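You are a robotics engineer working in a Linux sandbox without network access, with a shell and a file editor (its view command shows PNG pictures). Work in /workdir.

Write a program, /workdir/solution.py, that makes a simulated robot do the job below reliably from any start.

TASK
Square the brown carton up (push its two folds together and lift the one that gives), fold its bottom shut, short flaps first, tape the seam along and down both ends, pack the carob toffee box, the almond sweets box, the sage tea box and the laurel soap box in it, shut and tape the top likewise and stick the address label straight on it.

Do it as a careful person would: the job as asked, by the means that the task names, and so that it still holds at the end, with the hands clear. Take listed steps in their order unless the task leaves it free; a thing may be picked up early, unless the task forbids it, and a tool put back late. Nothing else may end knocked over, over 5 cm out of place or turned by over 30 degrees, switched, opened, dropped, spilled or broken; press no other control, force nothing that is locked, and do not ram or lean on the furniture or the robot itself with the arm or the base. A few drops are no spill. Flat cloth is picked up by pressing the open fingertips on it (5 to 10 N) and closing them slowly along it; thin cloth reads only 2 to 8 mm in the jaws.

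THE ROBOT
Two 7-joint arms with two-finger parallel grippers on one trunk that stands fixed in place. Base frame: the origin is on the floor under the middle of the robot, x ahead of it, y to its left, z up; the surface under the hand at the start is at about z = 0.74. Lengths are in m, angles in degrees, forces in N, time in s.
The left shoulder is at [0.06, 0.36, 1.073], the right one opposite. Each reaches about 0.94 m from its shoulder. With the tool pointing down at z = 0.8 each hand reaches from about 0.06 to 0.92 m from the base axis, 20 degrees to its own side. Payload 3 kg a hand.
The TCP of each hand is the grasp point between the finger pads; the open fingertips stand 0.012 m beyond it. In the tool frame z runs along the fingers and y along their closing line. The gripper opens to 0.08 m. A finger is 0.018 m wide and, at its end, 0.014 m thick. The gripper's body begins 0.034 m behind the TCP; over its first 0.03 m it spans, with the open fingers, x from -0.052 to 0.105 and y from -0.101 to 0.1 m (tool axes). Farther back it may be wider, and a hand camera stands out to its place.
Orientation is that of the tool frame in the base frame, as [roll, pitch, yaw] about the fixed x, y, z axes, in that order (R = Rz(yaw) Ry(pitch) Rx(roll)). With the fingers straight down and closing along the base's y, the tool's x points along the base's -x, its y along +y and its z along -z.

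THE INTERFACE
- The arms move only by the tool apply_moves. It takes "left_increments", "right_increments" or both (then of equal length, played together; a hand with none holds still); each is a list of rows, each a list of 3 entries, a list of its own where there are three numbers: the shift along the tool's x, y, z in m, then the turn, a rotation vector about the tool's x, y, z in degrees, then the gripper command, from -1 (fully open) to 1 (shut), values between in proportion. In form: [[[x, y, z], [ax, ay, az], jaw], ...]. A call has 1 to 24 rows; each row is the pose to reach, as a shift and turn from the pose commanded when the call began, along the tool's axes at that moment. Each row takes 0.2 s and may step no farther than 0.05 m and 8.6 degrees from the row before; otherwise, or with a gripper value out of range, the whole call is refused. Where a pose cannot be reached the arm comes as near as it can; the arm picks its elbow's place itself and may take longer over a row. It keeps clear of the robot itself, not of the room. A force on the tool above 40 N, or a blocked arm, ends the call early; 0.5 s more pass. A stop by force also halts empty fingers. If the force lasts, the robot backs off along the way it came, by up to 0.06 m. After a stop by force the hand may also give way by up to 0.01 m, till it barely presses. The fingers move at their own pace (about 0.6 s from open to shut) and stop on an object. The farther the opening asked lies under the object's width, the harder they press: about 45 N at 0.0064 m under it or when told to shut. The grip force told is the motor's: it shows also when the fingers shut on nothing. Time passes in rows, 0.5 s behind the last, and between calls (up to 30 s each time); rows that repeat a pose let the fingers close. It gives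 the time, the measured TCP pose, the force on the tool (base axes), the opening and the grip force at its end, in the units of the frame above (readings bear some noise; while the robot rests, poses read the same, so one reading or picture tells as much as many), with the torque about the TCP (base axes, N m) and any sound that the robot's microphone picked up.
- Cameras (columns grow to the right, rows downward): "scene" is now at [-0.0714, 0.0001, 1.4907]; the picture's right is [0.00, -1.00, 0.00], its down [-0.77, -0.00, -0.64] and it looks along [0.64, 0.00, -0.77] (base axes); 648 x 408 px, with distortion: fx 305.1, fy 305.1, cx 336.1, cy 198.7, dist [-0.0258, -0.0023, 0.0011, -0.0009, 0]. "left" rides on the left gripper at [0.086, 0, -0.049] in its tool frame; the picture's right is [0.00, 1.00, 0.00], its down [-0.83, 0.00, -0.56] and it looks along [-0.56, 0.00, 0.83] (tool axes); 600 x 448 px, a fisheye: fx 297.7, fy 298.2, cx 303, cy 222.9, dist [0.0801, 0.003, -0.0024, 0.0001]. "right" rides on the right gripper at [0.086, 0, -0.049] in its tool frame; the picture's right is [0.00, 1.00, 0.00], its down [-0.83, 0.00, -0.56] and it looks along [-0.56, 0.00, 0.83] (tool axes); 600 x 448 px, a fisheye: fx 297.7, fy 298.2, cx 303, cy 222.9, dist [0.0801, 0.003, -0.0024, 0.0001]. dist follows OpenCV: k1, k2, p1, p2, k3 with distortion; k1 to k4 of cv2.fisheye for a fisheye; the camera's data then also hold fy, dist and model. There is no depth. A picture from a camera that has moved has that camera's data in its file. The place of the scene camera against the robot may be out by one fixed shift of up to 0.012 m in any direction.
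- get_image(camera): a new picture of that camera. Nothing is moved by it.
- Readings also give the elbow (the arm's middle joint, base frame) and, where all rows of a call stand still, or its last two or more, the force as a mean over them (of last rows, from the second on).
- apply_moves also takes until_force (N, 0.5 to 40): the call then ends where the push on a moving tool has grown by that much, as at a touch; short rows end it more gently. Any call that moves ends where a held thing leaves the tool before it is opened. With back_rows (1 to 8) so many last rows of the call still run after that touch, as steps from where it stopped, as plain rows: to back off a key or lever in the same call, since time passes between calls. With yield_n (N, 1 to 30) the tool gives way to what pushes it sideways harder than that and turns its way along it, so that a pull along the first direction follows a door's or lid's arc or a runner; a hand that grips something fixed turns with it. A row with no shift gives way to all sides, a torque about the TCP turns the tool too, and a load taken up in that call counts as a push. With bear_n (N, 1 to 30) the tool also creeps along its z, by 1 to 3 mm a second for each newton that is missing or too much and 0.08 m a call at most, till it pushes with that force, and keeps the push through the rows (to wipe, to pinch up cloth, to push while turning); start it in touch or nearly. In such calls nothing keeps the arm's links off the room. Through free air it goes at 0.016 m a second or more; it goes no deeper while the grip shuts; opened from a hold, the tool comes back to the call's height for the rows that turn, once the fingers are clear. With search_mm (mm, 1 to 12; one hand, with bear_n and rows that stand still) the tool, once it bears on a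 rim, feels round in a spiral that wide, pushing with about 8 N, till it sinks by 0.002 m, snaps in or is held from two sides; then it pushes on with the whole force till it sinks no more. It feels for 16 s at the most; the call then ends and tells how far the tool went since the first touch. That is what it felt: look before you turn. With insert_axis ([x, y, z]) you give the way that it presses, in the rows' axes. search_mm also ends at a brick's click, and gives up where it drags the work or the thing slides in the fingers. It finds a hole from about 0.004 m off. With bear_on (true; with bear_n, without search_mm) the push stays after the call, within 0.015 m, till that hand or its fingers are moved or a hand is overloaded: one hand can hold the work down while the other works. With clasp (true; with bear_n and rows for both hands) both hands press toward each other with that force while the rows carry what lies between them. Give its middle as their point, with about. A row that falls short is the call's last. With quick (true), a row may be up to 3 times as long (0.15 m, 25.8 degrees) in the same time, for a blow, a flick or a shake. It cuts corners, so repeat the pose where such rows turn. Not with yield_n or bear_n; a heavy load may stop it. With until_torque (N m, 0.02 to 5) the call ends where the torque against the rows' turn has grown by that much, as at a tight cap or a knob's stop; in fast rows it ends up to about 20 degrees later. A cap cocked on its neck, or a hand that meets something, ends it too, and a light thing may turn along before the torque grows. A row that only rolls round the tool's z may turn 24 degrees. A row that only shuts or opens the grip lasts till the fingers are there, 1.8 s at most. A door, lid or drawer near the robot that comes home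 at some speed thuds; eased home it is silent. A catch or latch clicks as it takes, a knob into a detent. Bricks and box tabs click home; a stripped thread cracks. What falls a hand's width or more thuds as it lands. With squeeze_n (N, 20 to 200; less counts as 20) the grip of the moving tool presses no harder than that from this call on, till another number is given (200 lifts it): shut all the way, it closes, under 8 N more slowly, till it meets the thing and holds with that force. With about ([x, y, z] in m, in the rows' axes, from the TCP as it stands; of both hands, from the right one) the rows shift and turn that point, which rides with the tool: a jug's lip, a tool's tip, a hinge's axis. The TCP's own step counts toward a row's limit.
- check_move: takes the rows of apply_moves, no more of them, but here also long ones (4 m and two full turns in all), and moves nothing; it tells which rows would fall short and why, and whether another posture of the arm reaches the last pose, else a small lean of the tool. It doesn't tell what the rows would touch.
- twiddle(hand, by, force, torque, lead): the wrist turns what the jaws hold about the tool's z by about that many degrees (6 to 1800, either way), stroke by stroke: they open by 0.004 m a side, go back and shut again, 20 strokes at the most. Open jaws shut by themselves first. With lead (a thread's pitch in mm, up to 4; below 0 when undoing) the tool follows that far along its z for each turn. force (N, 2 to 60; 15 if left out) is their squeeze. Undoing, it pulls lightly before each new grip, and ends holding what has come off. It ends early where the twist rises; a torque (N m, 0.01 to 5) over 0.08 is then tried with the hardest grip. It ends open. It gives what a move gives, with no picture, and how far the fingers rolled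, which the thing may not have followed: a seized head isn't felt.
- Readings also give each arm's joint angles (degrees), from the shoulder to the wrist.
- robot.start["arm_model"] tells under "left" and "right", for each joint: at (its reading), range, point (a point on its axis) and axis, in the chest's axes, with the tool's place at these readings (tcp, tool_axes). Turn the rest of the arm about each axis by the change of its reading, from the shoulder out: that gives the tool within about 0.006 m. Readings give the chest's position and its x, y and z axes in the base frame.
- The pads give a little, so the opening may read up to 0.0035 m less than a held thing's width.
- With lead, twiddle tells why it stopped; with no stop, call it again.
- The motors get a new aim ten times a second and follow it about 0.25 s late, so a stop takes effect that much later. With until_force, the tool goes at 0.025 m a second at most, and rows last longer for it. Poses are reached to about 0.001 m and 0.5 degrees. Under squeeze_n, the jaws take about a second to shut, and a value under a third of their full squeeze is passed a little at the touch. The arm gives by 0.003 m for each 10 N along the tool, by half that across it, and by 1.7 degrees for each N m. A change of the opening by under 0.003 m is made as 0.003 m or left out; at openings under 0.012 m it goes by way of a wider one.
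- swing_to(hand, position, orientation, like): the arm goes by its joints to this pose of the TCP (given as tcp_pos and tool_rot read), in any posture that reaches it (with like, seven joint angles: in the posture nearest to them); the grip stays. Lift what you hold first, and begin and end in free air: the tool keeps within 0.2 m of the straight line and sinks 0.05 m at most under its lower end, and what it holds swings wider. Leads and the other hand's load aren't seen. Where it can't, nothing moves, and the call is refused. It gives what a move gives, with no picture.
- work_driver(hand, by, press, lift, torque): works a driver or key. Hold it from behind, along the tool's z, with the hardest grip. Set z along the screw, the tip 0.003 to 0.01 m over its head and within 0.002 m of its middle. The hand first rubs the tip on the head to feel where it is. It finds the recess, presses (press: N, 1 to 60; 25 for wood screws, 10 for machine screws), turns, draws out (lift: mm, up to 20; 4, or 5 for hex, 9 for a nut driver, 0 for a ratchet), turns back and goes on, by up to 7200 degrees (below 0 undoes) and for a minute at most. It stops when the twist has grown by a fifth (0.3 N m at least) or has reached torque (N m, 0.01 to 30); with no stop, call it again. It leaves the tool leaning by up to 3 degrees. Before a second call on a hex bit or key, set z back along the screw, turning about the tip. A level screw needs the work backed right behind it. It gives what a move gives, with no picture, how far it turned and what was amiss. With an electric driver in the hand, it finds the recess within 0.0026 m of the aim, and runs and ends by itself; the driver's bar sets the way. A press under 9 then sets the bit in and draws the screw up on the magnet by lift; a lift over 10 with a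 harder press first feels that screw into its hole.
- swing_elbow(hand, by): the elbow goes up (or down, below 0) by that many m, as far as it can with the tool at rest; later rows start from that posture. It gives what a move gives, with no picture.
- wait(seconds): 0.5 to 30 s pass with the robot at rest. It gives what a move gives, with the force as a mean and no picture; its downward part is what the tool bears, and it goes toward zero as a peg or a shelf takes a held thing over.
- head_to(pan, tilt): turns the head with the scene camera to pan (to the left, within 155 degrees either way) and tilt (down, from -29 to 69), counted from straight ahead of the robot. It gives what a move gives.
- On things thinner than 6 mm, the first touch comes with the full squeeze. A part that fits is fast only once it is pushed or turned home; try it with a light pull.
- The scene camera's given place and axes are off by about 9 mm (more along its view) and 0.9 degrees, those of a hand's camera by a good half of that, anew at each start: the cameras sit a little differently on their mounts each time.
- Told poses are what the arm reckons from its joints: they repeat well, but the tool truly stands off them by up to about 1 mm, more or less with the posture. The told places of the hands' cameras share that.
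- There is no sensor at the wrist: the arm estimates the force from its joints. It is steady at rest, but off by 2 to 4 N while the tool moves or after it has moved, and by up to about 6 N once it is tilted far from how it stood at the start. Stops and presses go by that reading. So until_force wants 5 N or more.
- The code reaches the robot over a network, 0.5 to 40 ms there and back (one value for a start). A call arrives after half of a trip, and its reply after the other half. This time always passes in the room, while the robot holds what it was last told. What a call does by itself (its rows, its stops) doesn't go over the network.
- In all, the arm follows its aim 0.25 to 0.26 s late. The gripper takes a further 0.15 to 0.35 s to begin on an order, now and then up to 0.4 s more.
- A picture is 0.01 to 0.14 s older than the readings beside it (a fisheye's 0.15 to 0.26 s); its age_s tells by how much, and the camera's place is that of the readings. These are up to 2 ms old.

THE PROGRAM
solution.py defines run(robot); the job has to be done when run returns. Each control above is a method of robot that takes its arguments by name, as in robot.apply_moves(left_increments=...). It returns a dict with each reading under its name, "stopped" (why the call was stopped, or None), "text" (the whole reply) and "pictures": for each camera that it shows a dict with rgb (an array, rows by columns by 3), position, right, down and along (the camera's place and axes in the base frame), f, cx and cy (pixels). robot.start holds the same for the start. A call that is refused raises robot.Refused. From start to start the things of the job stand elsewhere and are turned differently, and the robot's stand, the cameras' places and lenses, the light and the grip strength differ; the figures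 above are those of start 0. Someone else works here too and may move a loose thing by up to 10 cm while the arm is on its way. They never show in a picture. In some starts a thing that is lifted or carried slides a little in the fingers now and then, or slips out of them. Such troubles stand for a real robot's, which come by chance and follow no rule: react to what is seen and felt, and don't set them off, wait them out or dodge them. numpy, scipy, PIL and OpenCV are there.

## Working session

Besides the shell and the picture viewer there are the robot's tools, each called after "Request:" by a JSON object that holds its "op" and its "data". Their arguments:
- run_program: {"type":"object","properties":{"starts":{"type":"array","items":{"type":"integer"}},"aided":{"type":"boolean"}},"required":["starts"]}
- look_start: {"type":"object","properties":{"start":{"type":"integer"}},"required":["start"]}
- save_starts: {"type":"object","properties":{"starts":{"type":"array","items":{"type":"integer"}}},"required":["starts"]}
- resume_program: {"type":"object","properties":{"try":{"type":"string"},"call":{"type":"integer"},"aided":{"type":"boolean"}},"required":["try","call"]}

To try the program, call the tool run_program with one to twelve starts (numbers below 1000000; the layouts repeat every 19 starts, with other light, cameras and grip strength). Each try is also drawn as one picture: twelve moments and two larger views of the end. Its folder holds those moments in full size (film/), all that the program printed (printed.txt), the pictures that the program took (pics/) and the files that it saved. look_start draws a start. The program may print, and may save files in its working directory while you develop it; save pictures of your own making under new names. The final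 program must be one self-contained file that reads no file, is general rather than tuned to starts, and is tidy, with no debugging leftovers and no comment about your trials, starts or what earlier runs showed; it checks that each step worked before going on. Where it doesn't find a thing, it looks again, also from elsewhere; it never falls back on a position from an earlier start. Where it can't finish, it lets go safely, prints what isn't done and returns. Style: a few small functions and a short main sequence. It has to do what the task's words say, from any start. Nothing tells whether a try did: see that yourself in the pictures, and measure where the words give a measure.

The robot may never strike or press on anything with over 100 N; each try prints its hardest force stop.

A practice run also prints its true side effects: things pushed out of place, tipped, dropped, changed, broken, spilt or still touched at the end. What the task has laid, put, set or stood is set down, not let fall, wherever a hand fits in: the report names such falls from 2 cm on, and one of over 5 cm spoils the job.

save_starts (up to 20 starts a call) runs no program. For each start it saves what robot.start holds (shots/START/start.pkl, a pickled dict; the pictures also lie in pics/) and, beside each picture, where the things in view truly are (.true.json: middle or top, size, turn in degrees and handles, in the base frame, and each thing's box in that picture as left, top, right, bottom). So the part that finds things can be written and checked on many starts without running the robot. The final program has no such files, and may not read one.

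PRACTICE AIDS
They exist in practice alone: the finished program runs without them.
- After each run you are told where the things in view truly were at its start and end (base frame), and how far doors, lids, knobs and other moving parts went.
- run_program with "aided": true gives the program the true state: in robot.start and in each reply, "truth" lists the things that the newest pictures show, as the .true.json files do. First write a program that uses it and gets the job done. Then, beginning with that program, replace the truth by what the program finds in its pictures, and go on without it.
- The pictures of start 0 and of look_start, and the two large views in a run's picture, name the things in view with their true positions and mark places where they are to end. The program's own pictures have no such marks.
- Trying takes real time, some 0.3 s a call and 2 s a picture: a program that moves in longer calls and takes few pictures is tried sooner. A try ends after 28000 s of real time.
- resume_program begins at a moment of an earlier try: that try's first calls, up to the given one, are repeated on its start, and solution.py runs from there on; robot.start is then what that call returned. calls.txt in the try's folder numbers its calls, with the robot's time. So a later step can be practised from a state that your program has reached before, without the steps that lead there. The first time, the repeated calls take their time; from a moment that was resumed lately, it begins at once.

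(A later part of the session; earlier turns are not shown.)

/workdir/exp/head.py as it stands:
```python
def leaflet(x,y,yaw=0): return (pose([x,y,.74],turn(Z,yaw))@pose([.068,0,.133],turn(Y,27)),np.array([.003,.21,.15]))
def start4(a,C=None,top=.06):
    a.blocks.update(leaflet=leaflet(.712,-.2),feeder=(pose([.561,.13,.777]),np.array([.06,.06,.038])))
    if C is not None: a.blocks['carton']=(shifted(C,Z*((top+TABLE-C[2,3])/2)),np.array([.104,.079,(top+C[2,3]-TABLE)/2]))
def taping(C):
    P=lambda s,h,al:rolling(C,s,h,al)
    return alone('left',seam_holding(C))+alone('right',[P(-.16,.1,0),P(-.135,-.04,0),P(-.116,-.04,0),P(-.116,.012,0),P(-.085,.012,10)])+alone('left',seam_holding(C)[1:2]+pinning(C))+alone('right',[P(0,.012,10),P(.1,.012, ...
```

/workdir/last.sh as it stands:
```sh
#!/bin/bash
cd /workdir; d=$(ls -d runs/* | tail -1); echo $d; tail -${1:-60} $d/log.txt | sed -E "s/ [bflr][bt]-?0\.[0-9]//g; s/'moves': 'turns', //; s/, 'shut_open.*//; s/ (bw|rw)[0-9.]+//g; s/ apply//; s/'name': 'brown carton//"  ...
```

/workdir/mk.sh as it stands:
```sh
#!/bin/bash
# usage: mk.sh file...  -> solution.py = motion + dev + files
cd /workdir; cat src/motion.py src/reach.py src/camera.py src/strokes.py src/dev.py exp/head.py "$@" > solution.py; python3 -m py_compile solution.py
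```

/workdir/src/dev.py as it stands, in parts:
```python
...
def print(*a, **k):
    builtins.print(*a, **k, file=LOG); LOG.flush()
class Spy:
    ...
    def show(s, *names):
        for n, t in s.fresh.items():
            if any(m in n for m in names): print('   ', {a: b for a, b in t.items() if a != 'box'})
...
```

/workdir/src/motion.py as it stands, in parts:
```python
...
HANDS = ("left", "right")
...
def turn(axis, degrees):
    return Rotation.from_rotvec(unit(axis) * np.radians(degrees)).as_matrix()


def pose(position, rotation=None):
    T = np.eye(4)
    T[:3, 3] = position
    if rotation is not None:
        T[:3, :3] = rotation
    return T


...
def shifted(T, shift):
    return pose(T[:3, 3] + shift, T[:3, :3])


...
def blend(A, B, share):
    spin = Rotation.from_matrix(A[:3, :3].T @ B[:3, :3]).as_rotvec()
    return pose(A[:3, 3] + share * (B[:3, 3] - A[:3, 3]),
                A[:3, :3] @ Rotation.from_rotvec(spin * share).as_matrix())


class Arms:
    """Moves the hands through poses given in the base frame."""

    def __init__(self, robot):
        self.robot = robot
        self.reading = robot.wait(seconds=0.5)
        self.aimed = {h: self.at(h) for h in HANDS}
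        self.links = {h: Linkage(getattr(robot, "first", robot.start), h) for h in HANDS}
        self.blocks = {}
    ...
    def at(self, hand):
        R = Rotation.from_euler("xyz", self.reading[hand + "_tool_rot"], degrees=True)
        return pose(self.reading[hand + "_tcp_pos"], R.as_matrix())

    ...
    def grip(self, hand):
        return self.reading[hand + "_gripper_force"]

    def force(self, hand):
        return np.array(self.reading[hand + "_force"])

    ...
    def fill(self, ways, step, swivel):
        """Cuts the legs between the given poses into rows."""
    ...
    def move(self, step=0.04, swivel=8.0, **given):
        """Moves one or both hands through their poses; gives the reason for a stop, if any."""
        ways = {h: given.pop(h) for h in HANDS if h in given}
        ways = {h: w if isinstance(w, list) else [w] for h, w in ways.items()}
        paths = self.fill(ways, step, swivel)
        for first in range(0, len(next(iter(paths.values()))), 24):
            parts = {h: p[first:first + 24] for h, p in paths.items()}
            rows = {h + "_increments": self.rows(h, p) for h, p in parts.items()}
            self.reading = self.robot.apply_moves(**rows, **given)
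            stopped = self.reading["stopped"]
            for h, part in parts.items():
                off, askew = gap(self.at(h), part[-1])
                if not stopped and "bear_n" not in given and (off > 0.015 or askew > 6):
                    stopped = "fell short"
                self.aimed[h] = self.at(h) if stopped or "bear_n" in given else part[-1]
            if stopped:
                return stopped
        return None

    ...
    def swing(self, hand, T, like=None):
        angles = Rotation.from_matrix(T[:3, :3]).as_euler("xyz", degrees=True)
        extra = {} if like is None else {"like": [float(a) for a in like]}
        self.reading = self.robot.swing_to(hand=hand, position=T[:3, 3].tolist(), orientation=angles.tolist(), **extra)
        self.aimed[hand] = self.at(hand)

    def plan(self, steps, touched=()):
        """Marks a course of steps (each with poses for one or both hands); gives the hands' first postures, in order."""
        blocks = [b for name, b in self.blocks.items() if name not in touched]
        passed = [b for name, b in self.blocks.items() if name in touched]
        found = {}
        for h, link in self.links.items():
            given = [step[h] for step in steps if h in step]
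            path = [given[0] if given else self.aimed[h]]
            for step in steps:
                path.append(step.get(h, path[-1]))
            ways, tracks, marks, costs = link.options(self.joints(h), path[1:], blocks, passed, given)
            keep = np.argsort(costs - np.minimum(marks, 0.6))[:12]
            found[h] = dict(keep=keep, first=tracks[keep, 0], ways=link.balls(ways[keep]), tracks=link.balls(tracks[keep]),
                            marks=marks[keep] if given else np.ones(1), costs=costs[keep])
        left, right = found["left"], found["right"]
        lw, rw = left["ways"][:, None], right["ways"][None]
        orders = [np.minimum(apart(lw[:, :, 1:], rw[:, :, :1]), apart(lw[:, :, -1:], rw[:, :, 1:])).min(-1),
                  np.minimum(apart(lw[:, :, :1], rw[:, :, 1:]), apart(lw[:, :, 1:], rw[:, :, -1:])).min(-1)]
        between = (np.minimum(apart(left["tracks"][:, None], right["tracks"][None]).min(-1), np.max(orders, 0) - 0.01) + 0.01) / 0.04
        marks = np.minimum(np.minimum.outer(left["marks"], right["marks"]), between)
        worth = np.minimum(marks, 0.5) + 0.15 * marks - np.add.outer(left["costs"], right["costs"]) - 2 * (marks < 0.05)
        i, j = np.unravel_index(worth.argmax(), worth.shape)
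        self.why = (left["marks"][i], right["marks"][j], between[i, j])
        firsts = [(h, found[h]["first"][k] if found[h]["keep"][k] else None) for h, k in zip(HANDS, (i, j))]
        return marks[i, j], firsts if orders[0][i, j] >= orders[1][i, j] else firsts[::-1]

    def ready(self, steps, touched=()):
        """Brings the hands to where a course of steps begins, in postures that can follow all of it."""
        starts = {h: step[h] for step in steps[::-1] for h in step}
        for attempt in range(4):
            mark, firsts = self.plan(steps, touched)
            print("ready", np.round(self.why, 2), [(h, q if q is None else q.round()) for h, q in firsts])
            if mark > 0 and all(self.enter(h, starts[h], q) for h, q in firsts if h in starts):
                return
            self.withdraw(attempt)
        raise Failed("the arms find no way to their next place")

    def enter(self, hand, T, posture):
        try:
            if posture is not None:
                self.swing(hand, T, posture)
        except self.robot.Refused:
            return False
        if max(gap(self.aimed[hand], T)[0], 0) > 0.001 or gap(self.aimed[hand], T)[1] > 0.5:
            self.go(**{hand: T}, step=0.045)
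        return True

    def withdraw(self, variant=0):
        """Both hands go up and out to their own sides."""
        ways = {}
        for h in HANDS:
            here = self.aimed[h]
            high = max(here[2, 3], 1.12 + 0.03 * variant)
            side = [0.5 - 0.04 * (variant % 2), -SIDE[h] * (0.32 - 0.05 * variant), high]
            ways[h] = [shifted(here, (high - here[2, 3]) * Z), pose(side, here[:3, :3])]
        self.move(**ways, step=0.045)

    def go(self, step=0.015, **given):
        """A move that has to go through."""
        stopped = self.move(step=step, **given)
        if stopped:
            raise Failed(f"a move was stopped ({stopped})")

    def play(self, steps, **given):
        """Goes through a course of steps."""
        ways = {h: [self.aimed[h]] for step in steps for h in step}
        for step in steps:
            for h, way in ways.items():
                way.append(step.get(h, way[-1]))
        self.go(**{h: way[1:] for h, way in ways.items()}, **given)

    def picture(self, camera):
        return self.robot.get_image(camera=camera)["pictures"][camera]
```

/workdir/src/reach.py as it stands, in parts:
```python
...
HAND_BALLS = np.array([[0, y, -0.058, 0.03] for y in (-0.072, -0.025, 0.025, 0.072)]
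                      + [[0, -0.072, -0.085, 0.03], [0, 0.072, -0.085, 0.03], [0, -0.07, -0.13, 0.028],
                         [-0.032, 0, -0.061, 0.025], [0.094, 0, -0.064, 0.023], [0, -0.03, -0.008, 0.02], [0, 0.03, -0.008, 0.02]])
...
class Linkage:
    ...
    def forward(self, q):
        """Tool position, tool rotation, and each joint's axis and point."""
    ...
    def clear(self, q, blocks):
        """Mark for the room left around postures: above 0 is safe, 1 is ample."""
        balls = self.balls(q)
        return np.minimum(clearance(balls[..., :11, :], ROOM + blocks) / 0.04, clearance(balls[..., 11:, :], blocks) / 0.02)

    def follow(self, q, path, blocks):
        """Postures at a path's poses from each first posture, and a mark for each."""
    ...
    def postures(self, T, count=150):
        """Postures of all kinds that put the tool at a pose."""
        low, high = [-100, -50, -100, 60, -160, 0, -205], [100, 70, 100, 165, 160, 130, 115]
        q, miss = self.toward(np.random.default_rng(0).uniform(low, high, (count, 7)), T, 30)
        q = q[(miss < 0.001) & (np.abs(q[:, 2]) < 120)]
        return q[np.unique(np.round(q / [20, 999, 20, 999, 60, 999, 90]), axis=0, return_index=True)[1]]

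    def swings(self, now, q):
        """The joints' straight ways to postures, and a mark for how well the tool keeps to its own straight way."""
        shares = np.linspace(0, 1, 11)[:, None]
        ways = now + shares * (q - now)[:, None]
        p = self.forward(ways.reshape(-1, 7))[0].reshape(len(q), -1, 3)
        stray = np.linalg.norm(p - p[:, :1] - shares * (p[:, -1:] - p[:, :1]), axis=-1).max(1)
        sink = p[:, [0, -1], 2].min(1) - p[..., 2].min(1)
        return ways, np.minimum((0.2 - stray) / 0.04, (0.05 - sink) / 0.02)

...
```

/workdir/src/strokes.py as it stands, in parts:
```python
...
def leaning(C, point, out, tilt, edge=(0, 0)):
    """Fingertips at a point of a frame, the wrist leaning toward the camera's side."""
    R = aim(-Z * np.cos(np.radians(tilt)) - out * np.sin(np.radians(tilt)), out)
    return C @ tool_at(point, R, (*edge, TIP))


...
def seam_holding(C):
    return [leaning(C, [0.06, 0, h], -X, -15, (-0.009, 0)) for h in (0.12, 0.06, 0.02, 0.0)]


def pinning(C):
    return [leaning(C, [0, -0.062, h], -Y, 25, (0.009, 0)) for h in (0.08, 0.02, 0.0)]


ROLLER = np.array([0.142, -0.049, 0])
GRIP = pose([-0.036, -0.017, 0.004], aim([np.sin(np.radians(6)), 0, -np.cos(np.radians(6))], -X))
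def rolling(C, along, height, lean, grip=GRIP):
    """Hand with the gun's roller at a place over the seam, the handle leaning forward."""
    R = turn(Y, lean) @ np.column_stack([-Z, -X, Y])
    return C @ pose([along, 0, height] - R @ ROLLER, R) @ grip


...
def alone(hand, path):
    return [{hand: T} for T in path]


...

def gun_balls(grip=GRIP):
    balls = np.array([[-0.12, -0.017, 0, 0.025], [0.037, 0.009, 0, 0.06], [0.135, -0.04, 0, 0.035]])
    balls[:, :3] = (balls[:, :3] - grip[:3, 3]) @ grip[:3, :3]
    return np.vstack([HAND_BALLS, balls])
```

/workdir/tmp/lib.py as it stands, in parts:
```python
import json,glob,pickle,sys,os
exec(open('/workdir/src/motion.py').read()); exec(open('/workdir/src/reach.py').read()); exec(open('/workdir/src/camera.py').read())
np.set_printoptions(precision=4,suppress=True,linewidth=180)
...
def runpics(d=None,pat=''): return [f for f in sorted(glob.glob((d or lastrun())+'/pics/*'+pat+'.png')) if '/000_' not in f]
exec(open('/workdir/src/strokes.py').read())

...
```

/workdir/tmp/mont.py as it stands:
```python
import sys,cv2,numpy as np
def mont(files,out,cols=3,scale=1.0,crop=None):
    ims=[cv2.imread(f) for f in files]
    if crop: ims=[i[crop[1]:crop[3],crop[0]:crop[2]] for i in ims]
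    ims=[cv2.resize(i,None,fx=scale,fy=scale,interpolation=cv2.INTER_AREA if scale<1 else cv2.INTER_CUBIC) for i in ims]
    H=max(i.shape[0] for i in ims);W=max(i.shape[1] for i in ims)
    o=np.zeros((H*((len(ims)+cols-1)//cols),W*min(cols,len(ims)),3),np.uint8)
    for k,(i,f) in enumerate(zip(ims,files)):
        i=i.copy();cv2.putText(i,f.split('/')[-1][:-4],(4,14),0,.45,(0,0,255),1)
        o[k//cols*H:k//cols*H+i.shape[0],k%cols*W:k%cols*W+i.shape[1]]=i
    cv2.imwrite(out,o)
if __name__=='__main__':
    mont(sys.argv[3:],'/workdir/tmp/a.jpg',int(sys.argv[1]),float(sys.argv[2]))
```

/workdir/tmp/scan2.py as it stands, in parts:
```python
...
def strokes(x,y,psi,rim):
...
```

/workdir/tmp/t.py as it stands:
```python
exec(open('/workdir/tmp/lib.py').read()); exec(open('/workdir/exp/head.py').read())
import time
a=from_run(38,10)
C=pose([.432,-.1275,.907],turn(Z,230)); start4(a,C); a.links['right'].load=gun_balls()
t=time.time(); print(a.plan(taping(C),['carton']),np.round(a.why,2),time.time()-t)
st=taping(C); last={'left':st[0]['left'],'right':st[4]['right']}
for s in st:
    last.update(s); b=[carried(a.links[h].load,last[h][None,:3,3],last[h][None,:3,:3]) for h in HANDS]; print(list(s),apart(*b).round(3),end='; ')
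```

```bash
cd /workdir && python3 - <<'E'
s=open('/workdir/src/strokes.py').read()
a=s.index('def gun_balls')
s=s[:a]+'''def gun_balls(grip=GRIP):
    middles = [(-0.12, -0.017), (0.01, 0.009), (0.064, 0.009), (0.037, 0.036), (0.037, -0.018), (0.095, -0.02), (0.128, -0.036)]
    balls = np.array([[x, y, 0, 0.031] for x, y in middles])
    balls[:, :3] = (balls[:, :3] - grip[:3, 3]) @ grip[:3, :3]
    return np.vstack([HAND_BALLS, balls])
'''
open('/workdir/src/strokes.py','w').write(s)
E
python3 tmp/t.py
cat > exp/e16.py <<'E'
def main(r):
    a=Arms(r); r.verbose=1
    C=pose([.432,-.1275,.907],turn(Z,230)); start4(a,C); a.links['right'].load=gun_balls()
    a.opening['left']=.064
    st=taping(C); P=lambda s,h,al:rolling(C,s,h,al)
    a.ready(st,['carton']); r.show('gun')
    a.play(st[1:4],step=.01); r.show('left wall')
    a.go(right=P(-.135,-.04,0)); r.show('gun')
    a.move(right=P(-.105,-.04,0),until_force=5,step=.002); r.show('gun','left wall')
    print((np.linalg.inv(C)@a.at('right')@np.linalg.inv(GRIP))@np.r_[ROLLER,1])
    a.picture('left')
E
./mk.sh exp/e16.py
```

```text
(np.float64(0.3614419551772252), [('right', array([-22.6283,  48.843 ,  62.9913,  79.7105,  38.7741,  97.0785,  76.4174])), ('left', None)]) [0.99 0.49 0.36] 0.6057076454162598
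['left'] [0.081]; ['left'] [0.106]; ['left'] [0.099]; ['left'] [0.1]; ['right'] [0.1]; ['right'] [0.054]; ['right'] [0.041]; ['right'] [0.074]; ['right'] [0.026]; ['left'] [0.004]; ['left'] [0.03]; ['left'] [0.032]; ['left'] [0.029]; ['right'] [0.007]; ['right'] [0.023]; ['right'] [0.042]; ['right'] [0.053]; ['right'] [0.036]; ['right'] [0.052]; 
```

Request:
{"op": "resume_program", "data": {"try": "038_start4", "call": 113, "aided": true}}

```text
start 4: the program ran to its end; ended at 253 s after 8 calls; force stops 0; side effects: pp carton back bottom is still touched; pp carton front bottom is still touched; pp gun is still touched; picture: runs/040_start4/film.png
truly, at the start (base frame, m): brown carton middle [0.405, -0.125, 0.742], turned -90.0 degrees; carob toffee box middle [0.296, 0.278, 0.756], turned 166.0 degrees; brown carton inside top [0.365, -0.125, 0.818], turned -90.0 degrees; almond sweets box middle [0.301, 0.123, 0.758], turned -172.0 degrees; sage tea box middle [0.426, 0.055, 0.76], turned -107.0 degrees; laurel soap box middle [0.419, 0.171, 0.755], turned 22.0 degrees; address label middle [0.535, 0.13, 0.815], turned -90.0 degrees; brown carton back top flap middle [0.489, -0.275, 0.751], turned to 0.0 degrees (shut 90.0, open 0.0); brown carton front top flap middle [0.489, -0.125, 0.742], turned to 0.0 degrees (shut 90.0, open 0.0); brown carton back wall middle [0.405, -0.275, 0.751], turned to 178.0 degrees (shut 90.0, open 0.0); brown carton left top flap middle [0.485, -0.1, 0.748], turned to 0.0 degrees (shut 90.0, open 0.0); brown carton left wall middle [0.405, -0.1, 0.748], turned to 2.0 degrees (shut 90.0, open 0.0); leaflet middle [0.809, -0.2, 0.873], turned -90.0 degrees; brown carton back bottom flap middle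 [0.321, -0.275, 0.751], turned to 0.0 degrees (shut 90.0, open 0.0); label feeder middle [0.561, 0.13, 0.777], turned -90.0 degrees; brown carton front bottom flap middle [0.321, -0.125, 0.742], turned to 0.0 degrees (shut 90.0, open 0.0)
truly, at the end (base frame, m): brown carton middle [0.329, -0.059, 0.861], turned -119.0 degrees; carob toffee box middle [0.296, 0.278, 0.756], turned 166.0 degrees; brown carton inside top [0.397, -0.096, 0.901], turned -119.0 degrees; almond sweets box middle [0.42, 0.371, 0.758], turned -180.0 degrees; sage tea box middle [0.52, 0.331, 0.76], turned 0.0 degrees; laurel soap box middle [0.62, 0.33, 0.755], turned 0.0 degrees; address label middle [0.535, 0.131, 0.815], turned -90.0 degrees; brown carton right bottom flap middle [0.365, -0.153, 0.904], turned to 89.4 degrees (shut 90.0, open 0.0); brown carton back bottom flap middle [0.435, -0.12, 0.928], turned to 56.4 degrees (shut 90.0, open 0.0); red tape gun middle [0.541, 0.005, 1.01], turned 63.0 degrees; brown carton right wall middle [0.347, -0.186, 0.861], turned to 89.1 degrees (shut 90.0, open 0.0); brown carton back wall middle [0.463, -0.135, 0.861], turned to 90.9 degrees (shut 90.0, open 0.0); brown carton front bottom flap middle [0.363, -0.077, 0.91], turned to 86.0 degrees (shut 90.0, open 0.0); brown carton left bottom flap middle [0.427, -0.041, 0.904], turned to 89.5 degrees (shut 90.0, open 0.0); brown carton right top flap middle [0.346, -0.186, 0.782], turned to 0.0 degrees (shut 90.0, open 0.0); brown carton back top flap middle [0.462, -0.135, 0.778], turned to 0.6 degrees (shut 90.0, open 0.0)
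truly, parts that move: brown carton back top flap turns from 90 (shut) to 0 (open) degrees: 0 at the start, 0 to 1.4 on the way, 0.6 at the end; brown carton front top flap turns from 90 (shut) to 0 (open) degrees: 0 at the start, 0 to 1.7 on the way, 1.7 at the end; brown carton back wall turns from 90 (shut) to 0 (open) degrees: 178 at the start, 90 to 178 on the way, 90.9 at the end; brown carton left top flap turns from 90 (shut) to 0 (open) degrees: 0 at the start, 0 to 0 on the way, -0 at the end; brown carton left wall turns from 90 (shut) to 0 (open) degrees: 2 at the start, 2 to 2 on the way, 2 at the end; brown carton back bottom flap turns from 90 (shut) to 0 (open) degrees: 0 at the start, 0 to 61.4 on the way, 56.4 at the end; brown carton front bottom flap turns from 90 (shut) to 0 (open) degrees: 0 at the start, 0 to 86.9 on the way, 86 at the end; brown carton right bottom flap turns from 90 (shut) to 0 (open) degrees: 86.7 at the start, 86.7 to 89.5 on the way, 89.4 at the end
```

```bash
cd /workdir && W=260 ./last.sh 50
```

```text
runs/040_start4
#1 237s wait L[0.370 -0.080 1.029] F[0.8 0.2 -0.3] w12 R[0.410 -0.529 1.053] F[-1.2 -1.4 -4.0] w22 bb46.4 fb42.3 lb86.5 rb86.7
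ready [0.99 0.48 0.36] [('right', array([-23.,  49.,  63.,  80.,  39.,  97.,  76.])), ('left', None)]
#2 241s swing R[0.559 0.017 1.185] F[-3.0 -2.5 -2.0] w22 bb46.2 fb42.2 lb86.4 rb86.7
#3 242s R[0.559 0.017 1.185] F[-1.7 -1.9 -1.3] w22 bb46.2 fb42.2 lb86.4 rb86.7
#4 245s L[0.397 -0.169 1.042] F[-0.7 2.3 -0.4] w64 bb46.2 bt1.1 fb42.2 lb86.4 rb86.7
    {'name': 'red tape gun', 'centre': [0.566, 0.033, 1.149], 'size': [0.307, 0.125, 0.058], 'yaw': 178.0, 'tilt': 90, 'foot_top_z': [0.995, 1.303], 'handles': [[0.556, 0.02, 1.243]]}
#5 248s L[0.399 -0.170 0.927] F[-0.4 2.9 14.7] w64 bb61.1 fb86.8 lb89.5 rb89.5
#6 250s R[0.540 -0.002 1.044] F[-1.8 -2.9 -2.3] w22 bb61.4 fb86.9 lb89.5 rb89.5
    {'name': 'red tape gun', 'centre': [0.548, 0.014, 1.008], 'size': [0.307, 0.125, 0.058], 'yaw': 174.0, 'tilt': 90, 'foot_top_z': [0.854, 1.162], 'handles': [[0.537, 0.001, 1.102]]}
#7 253s R[0.532 -0.012 1.046] F[-2.7 -3.5 -2.0] w22 bb56.4 fb86.0 lb89.5 rb89.4 stopped in row 10 (right hand): the force on the tool changed by as much as was asked; the commanded pose now lies on the row's li
    {'name': 'red tape gun', 'centre': [0.541, 0.005, 1.01], 'size': [0.307, 0.125, 0.058], 'yaw': 63.0, 'tilt': 90, 'foot_top_z': [0.855, 1.166], 'handles': [[0.528, -0.011, 1.103]]}
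[-0.1261 -0.0034 -0.0396  1.    ]
#8 pic left bb56.4 fb86.0 ft1.7 rb89.4
END 8
```

```bash
cd /workdir && python3 - <<'E'
import pickle
for r in ('038','040'):
  for n,name,o in pickle.load(open(f'/workdir/runs/{r}_start4/log.pkl','rb')):
    t=[t for t in o.get('truth',[]) if t['name']=='brown carton']
    if t and (r=='040' or n>8): print(r,n,name,t[0]['centre'],t[0].get('yaw'), [l for l in o.get('text','').split('\n') if 'sound' in l])
E
ls runs/040_start4/film; python3 tmp/mont.py 2 1 $(ls runs/040_start4/film/* | sed -n '3p;5p;8p;12p')
```

```text
038 9 apply_moves [0.373, -0.078, 0.861] -130.0 []
038 10 apply_moves [0.373, -0.078, 0.861] -130.0 []
038 11 swing_to [0.355, -0.071, 0.861] -122.0 []
038 12 apply_moves [0.355, -0.071, 0.861] -122.0 []
038 13 apply_moves [0.354, -0.07, 0.861] -124.0 []
038 14 get_image [0.354, -0.07, 0.861] -124.0 []
038 15 apply_moves [0.354, -0.07, 0.861] -124.0 []
038 16 get_image [0.354, -0.07, 0.861] -124.0 []
038 17 get_image [0.354, -0.07, 0.861] -124.0 []
038 18 get_image [0.354, -0.07, 0.861] -124.0 []
040 1 wait [0.373, -0.078, 0.861] -130.0 []
040 2 swing_to [0.353, -0.069, 0.861] -119.0 []
040 3 apply_moves [0.353, -0.069, 0.861] -119.0 []
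040 4 apply_moves [0.353, -0.069, 0.861] -119.0 []
040 5 apply_moves [0.334, -0.057, 0.861] -121.0 []
040 6 apply_moves [0.334, -0.057, 0.861] -121.0 []
040 7 apply_moves [0.329, -0.059, 0.861] -119.0 []
040 8 get_image [0.329, -0.059, 0.861] -119.0 []
00_219s.png
01_219s.png
02_232s.png
03_232s.png
04_232s.png
05_232s.png
06_245s.png
07_245s.png
08_245s.png
09_245s.png
10_253s.png
11_253s.png
```

View /workdir/tmp/a.jpg

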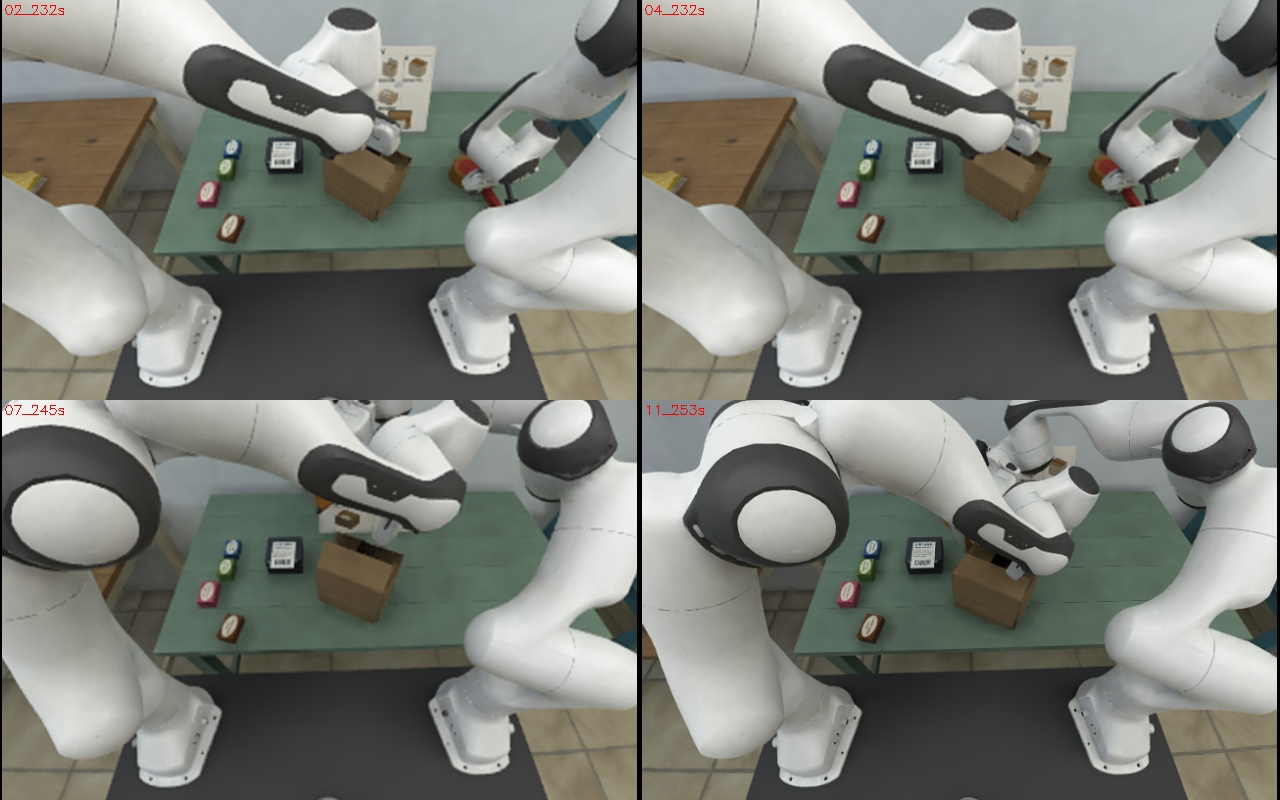

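```bash
cd /workdir
python3 - <<'E'
s=open('/workdir/src/reach.py').read()
a=s.index('    def swings(')
s=s[:a]+'''    def raised(self, T):
        """The pose above another from which a swing cannot bring the hand or its load down on anything."""
        wide = (np.linalg.norm(self.load[:, :2], axis=1) + self.load[:, 3]).max()
        return shifted(T, max(0.0, 1.02 + wide - T[2, 3]) * Z)

    def options(self, now, path, blocks, passed, anew):
        """Ways to the start of a path (straight, overhead, then swings) and tracks along it, with marks and costs."""
        p, R = self.forward(now[None])[:2]
        here, first = pose(p[0], R[0]), path[0]
        up, over = self.raised(here), self.raised(first)
        ways, marks = self.follow(now[None], [here] + leg(here, first, 14), blocks)
        costs = np.zeros(1)
        if anew:
            high, mark = self.follow(now[None], [here] + leg(here, up, 3) + leg(up, over, 8) + leg(over, first, 3), blocks)
            q = self.postures(first)
            down, lowered = self.follow(q, [first] + leg(first, over, 3), blocks)
            across = high[0, 3] + np.linspace(0, 1, 9)[1:-1, None] * (down[:, -1:] - high[0, 3])
            swung = np.concatenate([np.repeat(high[:, :4], len(q), 0), across, down[:, ::-1]], 1)
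            ways, marks = np.vstack([ways, high, swung]), np.r_[marks, mark, lowered]
            costs = np.r_[0, 0.03, 0.12 + 0.0003 * np.abs(q - now).sum(1)]
        tracks, followed = self.follow(ways[:, -1], path, blocks)
        marks = np.min([marks, followed, self.clear(ways[:, 1:], blocks + passed).min(1)], 0)
        elbows = self.forward(tracks.reshape(-1, 7))[3][:, 3, 2].reshape(len(tracks), -1)
        return ways, tracks, marks, costs + 0.001 * np.abs(tracks[:, 0, 2]) + 3 * np.maximum(0, 1.22 - elbows.min(1))
'''
open('/workdir/src/reach.py','w').write(s)
s=open('/workdir/src/motion.py').read()
s=s.replace('''class Arms:''','''def leg(A, B, count):
    return [blend(A, B, (k + 1) / count) for k in range(count)]


class Arms:''')
s=s.replace('first=tracks[keep, 0], ways','first=ways[keep, -4], ways')
s=s.replace('''firsts = [(h, found[h]["first"][k] if found[h]["keep"][k] else None) for h, k in zip(HANDS, (i, j))]''','''firsts = [(h, found[h]["keep"][k], found[h]["first"][k]) for h, k in zip(HANDS, (i, j))]''')
s=s.replace("[(h, q if q is None else q.round()) for h, q in firsts]","[(h[0], q.round() if k > 1 else int(k)) for h, k, q in firsts]")
s=s.replace("all(self.enter(h, starts[h], q) for h, q in firsts if h in starts)","all(self.enter(h, starts[h], kind, q) for h, kind, q in firsts if h in starts)")
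a=s.index('    def enter('); b=s.index('    def withdraw(')
s=s[:a]+'''    def enter(self, hand, T, kind, posture):
        """Takes a hand to a pose: straight (kind 0), overhead (1) or by a swing into a posture."""
        up, over = (self.links[hand].raised(end) for end in (self.aimed[hand], T))
        if kind > 1:
            self.go(**{hand: up}, step=0.045)
            try:
                self.swing(hand, over, posture)
            except self.robot.Refused:
                return False
        self.go(**{hand: [up, over, T] if kind == 1 else T}, step=0.045)
        return True

'''+s[b:]
s=s.replace('''        paths = self.fill(ways, step, swivel)
''','''        paths = self.fill(ways, step, swivel)
''')
open('/workdir/src/motion.py','w').write(s)
E
python3 tmp/t.py | head -1; ./mk.sh exp/e16.py
```

```text
(np.float64(0.36144195516413896), [('right', np.int64(6), array([-22.5364,  47.8355,  64.0937,  77.449 ,  39.8226,  98.2895,  79.1447])), ('left', np.int64(0), array([ 51.7638,  14.2914,   8.7471, 104.2672, -13.3276,  66.1966, -44.3889]))]) [0.99 0.97 0.36] 0.8128175735473633
```

Request:
{"op": "resume_program", "data": {"try": "038_start4", "call": 113, "aided": true}}

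```text
start 4: the program ran to its end; ended at 255 s after 9 calls; force stops 0; side effects: pp carton back bottom is still touched; pp carton front bottom is still touched; pp gun is still touched; picture: runs/041_start4/film.png
truly, at the start (base frame, m): brown carton middle [0.405, -0.125, 0.742], turned -90.0 degrees; carob toffee box middle [0.296, 0.278, 0.756], turned 166.0 degrees; brown carton inside top [0.365, -0.125, 0.818], turned -90.0 degrees; almond sweets box middle [0.301, 0.123, 0.758], turned -172.0 degrees; sage tea box middle [0.426, 0.055, 0.76], turned -107.0 degrees; laurel soap box middle [0.419, 0.171, 0.755], turned 22.0 degrees; address label middle [0.535, 0.13, 0.815], turned -90.0 degrees; brown carton back top flap middle [0.489, -0.275, 0.751], turned to 0.0 degrees (shut 90.0, open 0.0); brown carton front top flap middle [0.489, -0.125, 0.742], turned to 0.0 degrees (shut 90.0, open 0.0); brown carton back wall middle [0.405, -0.275, 0.751], turned to 178.0 degrees (shut 90.0, open 0.0); brown carton left top flap middle [0.485, -0.1, 0.748], turned to 0.0 degrees (shut 90.0, open 0.0); brown carton left wall middle [0.405, -0.1, 0.748], turned to 2.0 degrees (shut 90.0, open 0.0); leaflet middle [0.809, -0.2, 0.873], turned -90.0 degrees; brown carton back bottom flap middle [0.321, -0.275, 0.751], turned to 0.0 degrees (shut 90.0, open 0.0); label feeder middle [0.561, 0.13, 0.777], turned -90.0 degrees; brown carton front bottom flap middle [0.321, -0.125, 0.742], turned to 0.0 degrees (shut 90.0, open 0.0)
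truly, at the end (base frame, m): brown carton middle [0.374, -0.08, 0.861], turned -130.0 degrees; carob toffee box middle [0.296, 0.278, 0.756], turned 166.0 degrees; brown carton inside top [0.433, -0.129, 0.901], turned -130.0 degrees; almond sweets box middle [0.42, 0.371, 0.758], turned -180.0 degrees; sage tea box middle [0.52, 0.331, 0.76], turned 0.0 degrees; laurel soap box middle [0.62, 0.33, 0.755], turned 0.0 degrees; address label middle [0.535, 0.131, 0.815], turned -90.0 degrees; brown carton right bottom flap middle [0.392, -0.178, 0.904], turned to 89.2 degrees (shut 90.0, open 0.0); red tape gun middle [0.538, -0.001, 1.01], turned 62.0 degrees; brown carton back bottom flap middle [0.463, -0.154, 0.912], turned to 82.3 degrees (shut 90.0, open 0.0); brown carton front bottom flap middle [0.403, -0.104, 0.912], turned to 83.1 degrees (shut 90.0, open 0.0); brown carton right wall middle [0.368, -0.207, 0.861], turned to 89.9 degrees (shut 90.0, open 0.0); brown carton back wall middle [0.492, -0.178, 0.861], turned to 90.1 degrees (shut 90.0, open 0.0); brown carton left bottom flap middle [0.473, -0.08, 0.904], turned to 89.2 degrees (shut 90.0, open 0.0); brown carton right top flap middle [0.367, -0.207, 0.782], turned to 0.0 degrees (shut 90.0, open 0.0); brown carton left wall middle [0.498, -0.051, 0.861], turned to 89.9 degrees (shut 90.0, open 0.0)
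truly, parts that move: brown carton back top flap turns from 90 (shut) to 0 (open) degrees: 0 at the start, 0 to 1.8 on the way, 1.8 at the end; brown carton front top flap turns from 90 (shut) to 0 (open) degrees: 0 at the start, 0 to 0.7 on the way, 0.3 at the end; brown carton back wall turns from 90 (shut) to 0 (open) degrees: 178 at the start, 90.1 to 178 on the way, 90.1 at the end; brown carton left top flap turns from 90 (shut) to 0 (open) degrees: 0 at the start, 0 to 0 on the way, -0 at the end; brown carton left wall turns from 90 (shut) to 0 (open) degrees: 2 at the start, 2 to 89.9 on the way, 89.9 at the end; brown carton back bottom flap turns from 90 (shut) to 0 (open) degrees: 0 at the start, 0 to 86.1 on the way, 82.3 at the end; brown carton front bottom flap turns from 90 (shut) to 0 (open) degrees: 0 at the start, 0 to 86.8 on the way, 83.1 at the end; brown carton right bottom flap turns from 90 (shut) to 0 (open) degrees: 86.7 at the start, 86.7 to 89.5 on the way, 89.2 at the end
```

```bash
cd /workdir && W=260 ./last.sh 50
```

```text
runs/041_start4
#1 237s wait L[0.370 -0.080 1.029] F[0.8 0.3 -0.2] w12 R[0.410 -0.529 1.053] F[-1.1 -1.5 -4.0] w22 bb46.4 fb42.3 lb86.5 rb86.7
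ready [0.99 0.97 0.36] [('r', array([-22.,  48.,  64.,  77.,  40.,  98.,  79.])), ('l', 0)]
#2 239s R[0.410 -0.529 1.215] F[0.8 -1.1 -4.3] w22 bb46.4 fb42.3 lb86.5 rb86.7
#3 243s swing R[0.559 0.017 1.215] F[-1.9 -4.1 -3.5] w22 bb46.4 fb42.3 lb86.5 rb86.7
#4 244s R[0.558 0.017 1.185] F[-2.1 -1.4 -2.1] w22 bb46.4 fb42.3 lb86.5 rb86.7
#5 246s L[0.397 -0.169 1.041] F[-2.2 1.9 -0.7] w64 bb46.4 bt1.4 fb42.3 lb86.5 rb86.7
    {'name': 'red tape gun', 'centre': [0.566, 0.033, 1.149], 'size': [0.307, 0.125, 0.058], 'yaw': -165.0, 'tilt': 90, 'foot_top_z': [0.995, 1.302], 'handles': [[0.555, 0.02, 1.242]]}
#6 250s L[0.398 -0.170 0.926] F[-1.1 1.3 11.1] w64 bb85.4 bt1.3 fb86.0 lb89.4 rb89.4
#7 252s R[0.541 -0.003 1.045] F[-3.2 -4.5 -1.5] w22 bb86.1 bt1.4 fb86.8 lb89.5 rb89.5
    {'name': 'red tape gun', 'centre': [0.55, 0.013, 1.009], 'size': [0.307, 0.125, 0.058], 'yaw': -166.0, 'tilt': 90, 'foot_top_z': [0.855, 1.163], 'handles': [[0.539, 0.0, 1.102]]}
#8 255s R[0.529 -0.017 1.046] F[-1.4 -2.2 -1.4] w22 bb82.3 bt1.8 fb83.1 lb89.2 rb89.2 stopped in row 12 (right hand): the force on the tool changed by as much as was asked; the commanded pose now lies on the row's li
    {'name': 'red tape gun', 'centre': [0.538, -0.001, 1.01], 'size': [0.307, 0.125, 0.058], 'yaw': 61.0, 'tilt': 90, 'foot_top_z': [0.856, 1.163], 'handles': [[0.526, -0.014, 1.103]]}
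[-0.1157 -0.0003 -0.0395  1.    ]
#9 pic left bb82.3 fb83.1 lb89.2 lw89.9 rb89.2
END 9
```

```bash
cd /workdir
cat > exp/e17.py <<'E'
def main(r):
    a=Arms(r); r.verbose=1
    C=pose([.432,-.1275,.907],turn(Z,230)); start4(a,C); a.links['right'].load=gun_balls()
    a.opening['left']=.064
    P=lambda s,h,al:rolling(C,s,h,al)
    def go(*w,step=.006):
        a.go(right=list(w),step=step,swivel=3); F=C[:3,:3].T@a.force('right'); print('   F',F.round(1),'T',(C[:3,:3].T@a.reading['right_torque']).round(2),'roller',((np.linalg.inv(C)@a.at('right')@np.linalg.inv(GRIP))@np.r_[ROLLER,1])[:3])
    a.go(left=shifted(seam_holding(C)[-1],-.008*Z),step=.004)
    go(P(-.12,-.05,0)); go(P(-.111,-.05,0),step=.003); go(P(-.111,-.025,0)); go(P(-.111,0,0))
    go(P(-.109,.007,2),P(-.104,.011,5),P(-.095,.010,8)); go(P(-.08,.009,10))
    a.picture('left')
    a.play(alone('left',seam_holding(C)[1:2]+pinning(C)[:1])); a.picture('left'); a.picture('scene'); r.show('gun','left wall','tape')
E
./mk.sh exp/e17.py
```

```text
(no output)
```

Request:
{"op": "resume_program", "data": {"try": "041_start4", "call": 120, "aided": true}}

```text
start 4: the program ran to its end; ended at 266 s after 10 calls; force stops 1, the hardest at 52 N; side effects: pp gun is still touched; picture: runs/042_start4/film.png
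truly, at the start (base frame, m): brown carton middle [0.405, -0.125, 0.742], turned -90.0 degrees; carob toffee box middle [0.296, 0.278, 0.756], turned 166.0 degrees; brown carton inside top [0.365, -0.125, 0.818], turned -90.0 degrees; almond sweets box middle [0.301, 0.123, 0.758], turned -172.0 degrees; sage tea box middle [0.426, 0.055, 0.76], turned -107.0 degrees; laurel soap box middle [0.419, 0.171, 0.755], turned 22.0 degrees; address label middle [0.535, 0.13, 0.815], turned -90.0 degrees; brown carton back top flap middle [0.489, -0.275, 0.751], turned to 0.0 degrees (shut 90.0, open 0.0); brown carton front top flap middle [0.489, -0.125, 0.742], turned to 0.0 degrees (shut 90.0, open 0.0); brown carton back wall middle [0.405, -0.275, 0.751], turned to 178.0 degrees (shut 90.0, open 0.0); brown carton left top flap middle [0.485, -0.1, 0.748], turned to 0.0 degrees (shut 90.0, open 0.0); brown carton left wall middle [0.405, -0.1, 0.748], turned to 2.0 degrees (shut 90.0, open 0.0); leaflet middle [0.809, -0.2, 0.873], turned -90.0 degrees; brown carton back bottom flap middle [0.321, -0.275, 0.751], turned to 0.0 degrees (shut 90.0, open 0.0); label feeder middle [0.561, 0.13, 0.777], turned -90.0 degrees; brown carton front bottom flap middle [0.321, -0.125, 0.742], turned to 0.0 degrees (shut 90.0, open 0.0)
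truly, at the end (base frame, m): brown carton middle [0.372, -0.079, 0.861], turned -130.0 degrees; carob toffee box middle [0.296, 0.278, 0.756], turned 166.0 degrees; brown carton inside top [0.431, -0.128, 0.901], turned -130.0 degrees; almond sweets box middle [0.42, 0.371, 0.758], turned -180.0 degrees; sage tea box middle [0.52, 0.331, 0.76], turned 0.0 degrees; laurel soap box middle [0.62, 0.33, 0.755], turned 0.0 degrees; address label middle [0.535, 0.131, 0.815], turned -90.0 degrees; red tape gun middle [0.496, -0.035, 1.068], turned 48.0 degrees; brown carton right bottom flap middle [0.391, -0.177, 0.903], turned to 90.0 degrees (shut 90.0, open 0.0); brown carton front bottom flap middle [0.402, -0.103, 0.907], turned to 90.3 degrees (shut 90.0, open 0.0); brown carton back bottom flap middle [0.461, -0.153, 0.907], turned to 90.3 degrees (shut 90.0, open 0.0); brown carton right wall middle [0.366, -0.206, 0.861], turned to 89.9 degrees (shut 90.0, open 0.0); brown carton left bottom flap middle [0.472, -0.079, 0.903], turned to 90.0 degrees (shut 90.0, open 0.0); brown carton back wall middle [0.49, -0.177, 0.861], turned to 90.1 degrees (shut 90.0, open 0.0); brown carton left wall middle [0.497, -0.05, 0.861], turned to 89.9 degrees (shut 90.0, open 0.0); brown carton right top flap middle [0.366, -0.206, 0.782], turned to 0.0 degrees (shut 90.0, open 0.0)
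truly, parts that move: brown carton back top flap turns from 90 (shut) to 0 (open) degrees: 0 at the start, 0 to 1.5 on the way, 1.4 at the end; brown carton front top flap turns from 90 (shut) to 0 (open) degrees: 0 at the start, 0 to 0.7 on the way, 0.6 at the end; brown carton back wall turns from 90 (shut) to 0 (open) degrees: 178 at the start, 90.1 to 178 on the way, 90.1 at the end; brown carton left top flap turns from 90 (shut) to 0 (open) degrees: 0 at the start, 0 to 0 on the way, -0 at the end; brown carton left wall turns from 90 (shut) to 0 (open) degrees: 2 at the start, 2 to 89.9 on the way, 89.9 at the end; brown carton back bottom flap turns from 90 (shut) to 0 (open) degrees: 0 at the start, 0 to 90.3 on the way, 90.3 at the end; brown carton front bottom flap turns from 90 (shut) to 0 (open) degrees: 0 at the start, 0 to 90.3 on the way, 90.3 at the end; brown carton right bottom flap turns from 90 (shut) to 0 (open) degrees: 86.7 at the start, 86.7 to 90 on the way, 90 at the end
; a.picture('scene'); r.show('gun','left wall','tape')
    ~~~~~~^^^^^^^^^^^^^^^^^^^^^^^^^^^^^^^^^^^^^^^^^^^^^^^^^^^
  File "solution.py", line 220, in play
    self.go(**{h: way[1:] for h, way in ways.items()}, **given)
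    ~~~~~~~^^^^^^^^^^^^^^^^^^^^^^^^^^^^^^^^^^^^^^^^^^^^^^^^^^^^
  File "solution.py", line 212, in go
    raise Failed(f"a move was stopped ({stopped})")
<run_path>.Failed: a move was stopped (stopped in row 11 (left hand): the force on the tool passed its limit at 52 N (the readings are from after the stop) (hand on the other arm); the commanded pose is now the measured one)
```

```bash
cd /workdir && W=260 ./last.sh 50; python3 tmp/mont.py 2 1 $(ls $(ls -d runs/* | tail -1)/pics/*.png | tail -3)
```

```text
runs/042_start4
#1 253s wait L[0.398 -0.170 0.925] F[-1.5 0.9 10.1] w64 R[0.541 -0.003 1.045] F[-3.3 -4.5 -1.4] w22 bb86.1 bt1.4 fb86.8 lb89.5 rb89.5
#2 255s L[0.398 -0.170 0.922] F[1.0 4.6 28.2] w63 bb90.3 bt1.4 fb90.3 lb90.0 rb90.0
#3 256s R[0.533 -0.013 1.035] F[-3.6 -2.4 -2.5] w22 bb90.3 bt1.4 fb90.3 lb90.0 rb90.0
   F [ 4.2 -1.2 -2.5] T [ 0.24  0.03 -0.15] roller [-0.1199 -0.0005 -0.0501]
#4 257s R[0.528 -0.019 1.035] F[-0.7 1.1 -2.0] w22 bb90.3 bt1.4 fb90.3 lb90.0 rb90.0
   F [-0.4 -1.2 -2. ] T [ 0.33  0.68 -0.07] roller [-0.1158  0.0002 -0.0505]
#5 258s R[0.528 -0.019 1.060] F[-0.8 0.6 -3.7] w22 bb90.3 bt1.5 fb90.3 lb90.0 rb90.0 heard: rip
   F [ 0.1 -1.  -3.7] T [ 0.14  0.65 -0.19] roller [-0.1157  0.     -0.0255]
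#6 260s R[0.527 -0.020 1.085] F[-1.0 1.2 -1.8] w22 bb90.3 bt1.5 fb90.3 lb90.0 rb90.0
   F [-0.3 -1.5 -1.8] T [ 0.36  0.33 -0.01] roller [-0.1148  0.0004 -0.0002]
#7 262s R[0.501 -0.050 1.101] F[-0.6 0.9 6.1] w22 bb90.3 bt1.4 fb90.3 lb90.0 rb90.0 heard: rip
   F [-0.3 -1.   6.1] T [ 0.29  0.52 -0.01] roller [-0.1004 -0.0004  0.0127]
#8 264s R[0.487 -0.067 1.101] F[-2.0 -1.7 11.1] w22 bb90.3 bt1.4 fb90.3 lb90.0 rb90.0 heard: rip
   F [ 2.6 -0.4 11.1] T [ 0.22  0.34 -0.15] roller [-0.0821 -0.0006  0.0132]
#9 pic left bb90.3 fb90.3 lb90.0 lw89.9 rb90.0
#10 266s L[0.383 -0.152 0.982] F[-0.6 -0.5 -0.3] w64 bb90.3 fb90.3 lb90.0 lw89.9 rb90.0 stopped in row 11 (left hand): the force on the tool passed its limit at 52 N (the readings are from after the stop) (hand on the 
Traceback (most recent call last):
  File "solution.py", line 551, in run
    main(spy)
    ~~~~^^^^^
  File "solution.py", line 583, in main
    a.play(alone('left',seam_holding(C)[1:2]+pinning(C)[:1])); a.picture('left'); a.picture('scene'); r.show('gun','left wall','tape')
    ~~~~~~^^^^^^^^^^^^^^^^^^^^^^^^^^^^^^^^^^^^^^^^^^^^^^^^^^^
  File "solution.py", line 220, in play
    self.go(**{h: way[1:] for h, way in ways.items()}, **given)
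    ~~~~~~~^^^^^^^^^^^^^^^^^^^^^^^^^^^^^^^^^^^^^^^^^^^^^^^^^^^^
  File "solution.py", line 212, in go
    raise Failed(f"a move was stopped ({stopped})")
<run_path>.Failed: a move was stopped (stopped in row 11 (left hand): the force on the tool passed its limit at 52 N (the readings are from after the stop) (hand on the other arm); the commanded pose is now the measured one)

END 10
```

View /workdir/tmp/a.jpg

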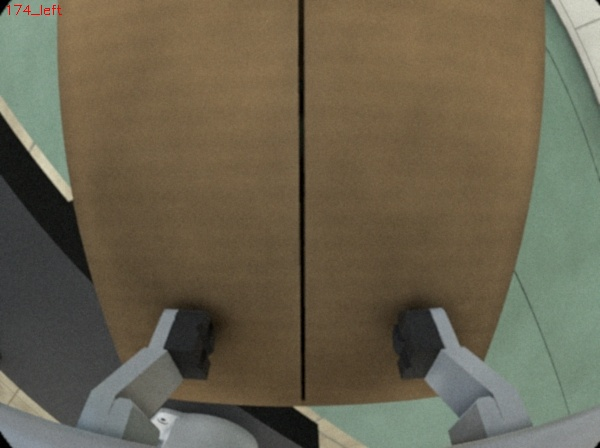

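```bash
cd /workdir
cat > exp/e17.py <<'E'
def main(r):
    a=Arms(r); r.verbose=1
    C=pose([.432,-.1275,.907],turn(Z,230)); start4(a,C); a.links['right'].load=gun_balls()
    a.opening['left']=.064
    P=lambda s,h,al:rolling(C,s,h,al)
    def go(*w,step=.006):
        a.go(right=list(w),step=step,swivel=3); F=C[:3,:3].T@a.force('right'); print('   F',F.round(1),'T',(C[:3,:3].T@a.reading['right_torque']).round(2),'roller',((np.linalg.inv(C)@a.at('right')@np.linalg.inv(GRIP))@np.r_[ROLLER,1])[:3])
    H=lambda s,n,h,t:leaning(C,[s,n,h],-X,t,(0,0))
    a.aimed['right']=P(-.08,.009,10)
    a.go(left=[H(.075,0,.02,-15),H(.08,-.2,.04,-10)],right=[a.aimed['right']])
    go(P(0,.009,10),step=.01); go(P(.09,.009,10),step=.01)
    a.go(left=[H(-.06,-.2,.1,10),H(-.06,-.08,.08,10)],step=.03); a.picture('left')
    a.go(left=[H(-.06,0,.03,10),H(-.06,0,.008,10)]); a.go(left=H(-.06,0,-.003,10),step=.004)
    go(P(.095,.012,10),P(.1,.012,35),P(.104,.011,55)); go(P(.109,.008,55),P(.111,.0,55)); go(P(.111,-.025,55)); go(P(.111,-.05,55))
    for al in (48,42,36,30):
        go(P(.113+max(0,(43-al))*.0005,-.05,al))
    go(P(.14,-.05,30)); go(P(.17,0,30),step=.015); go(P(.2,.08,20),step=.02)
    a.go(left=H(-.06,0,.1,10)); a.picture('left'); a.picture('scene'); r.show('gun','left wall','tape')
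E
./mk.sh exp/e17.py
```

```text
(no output)
```

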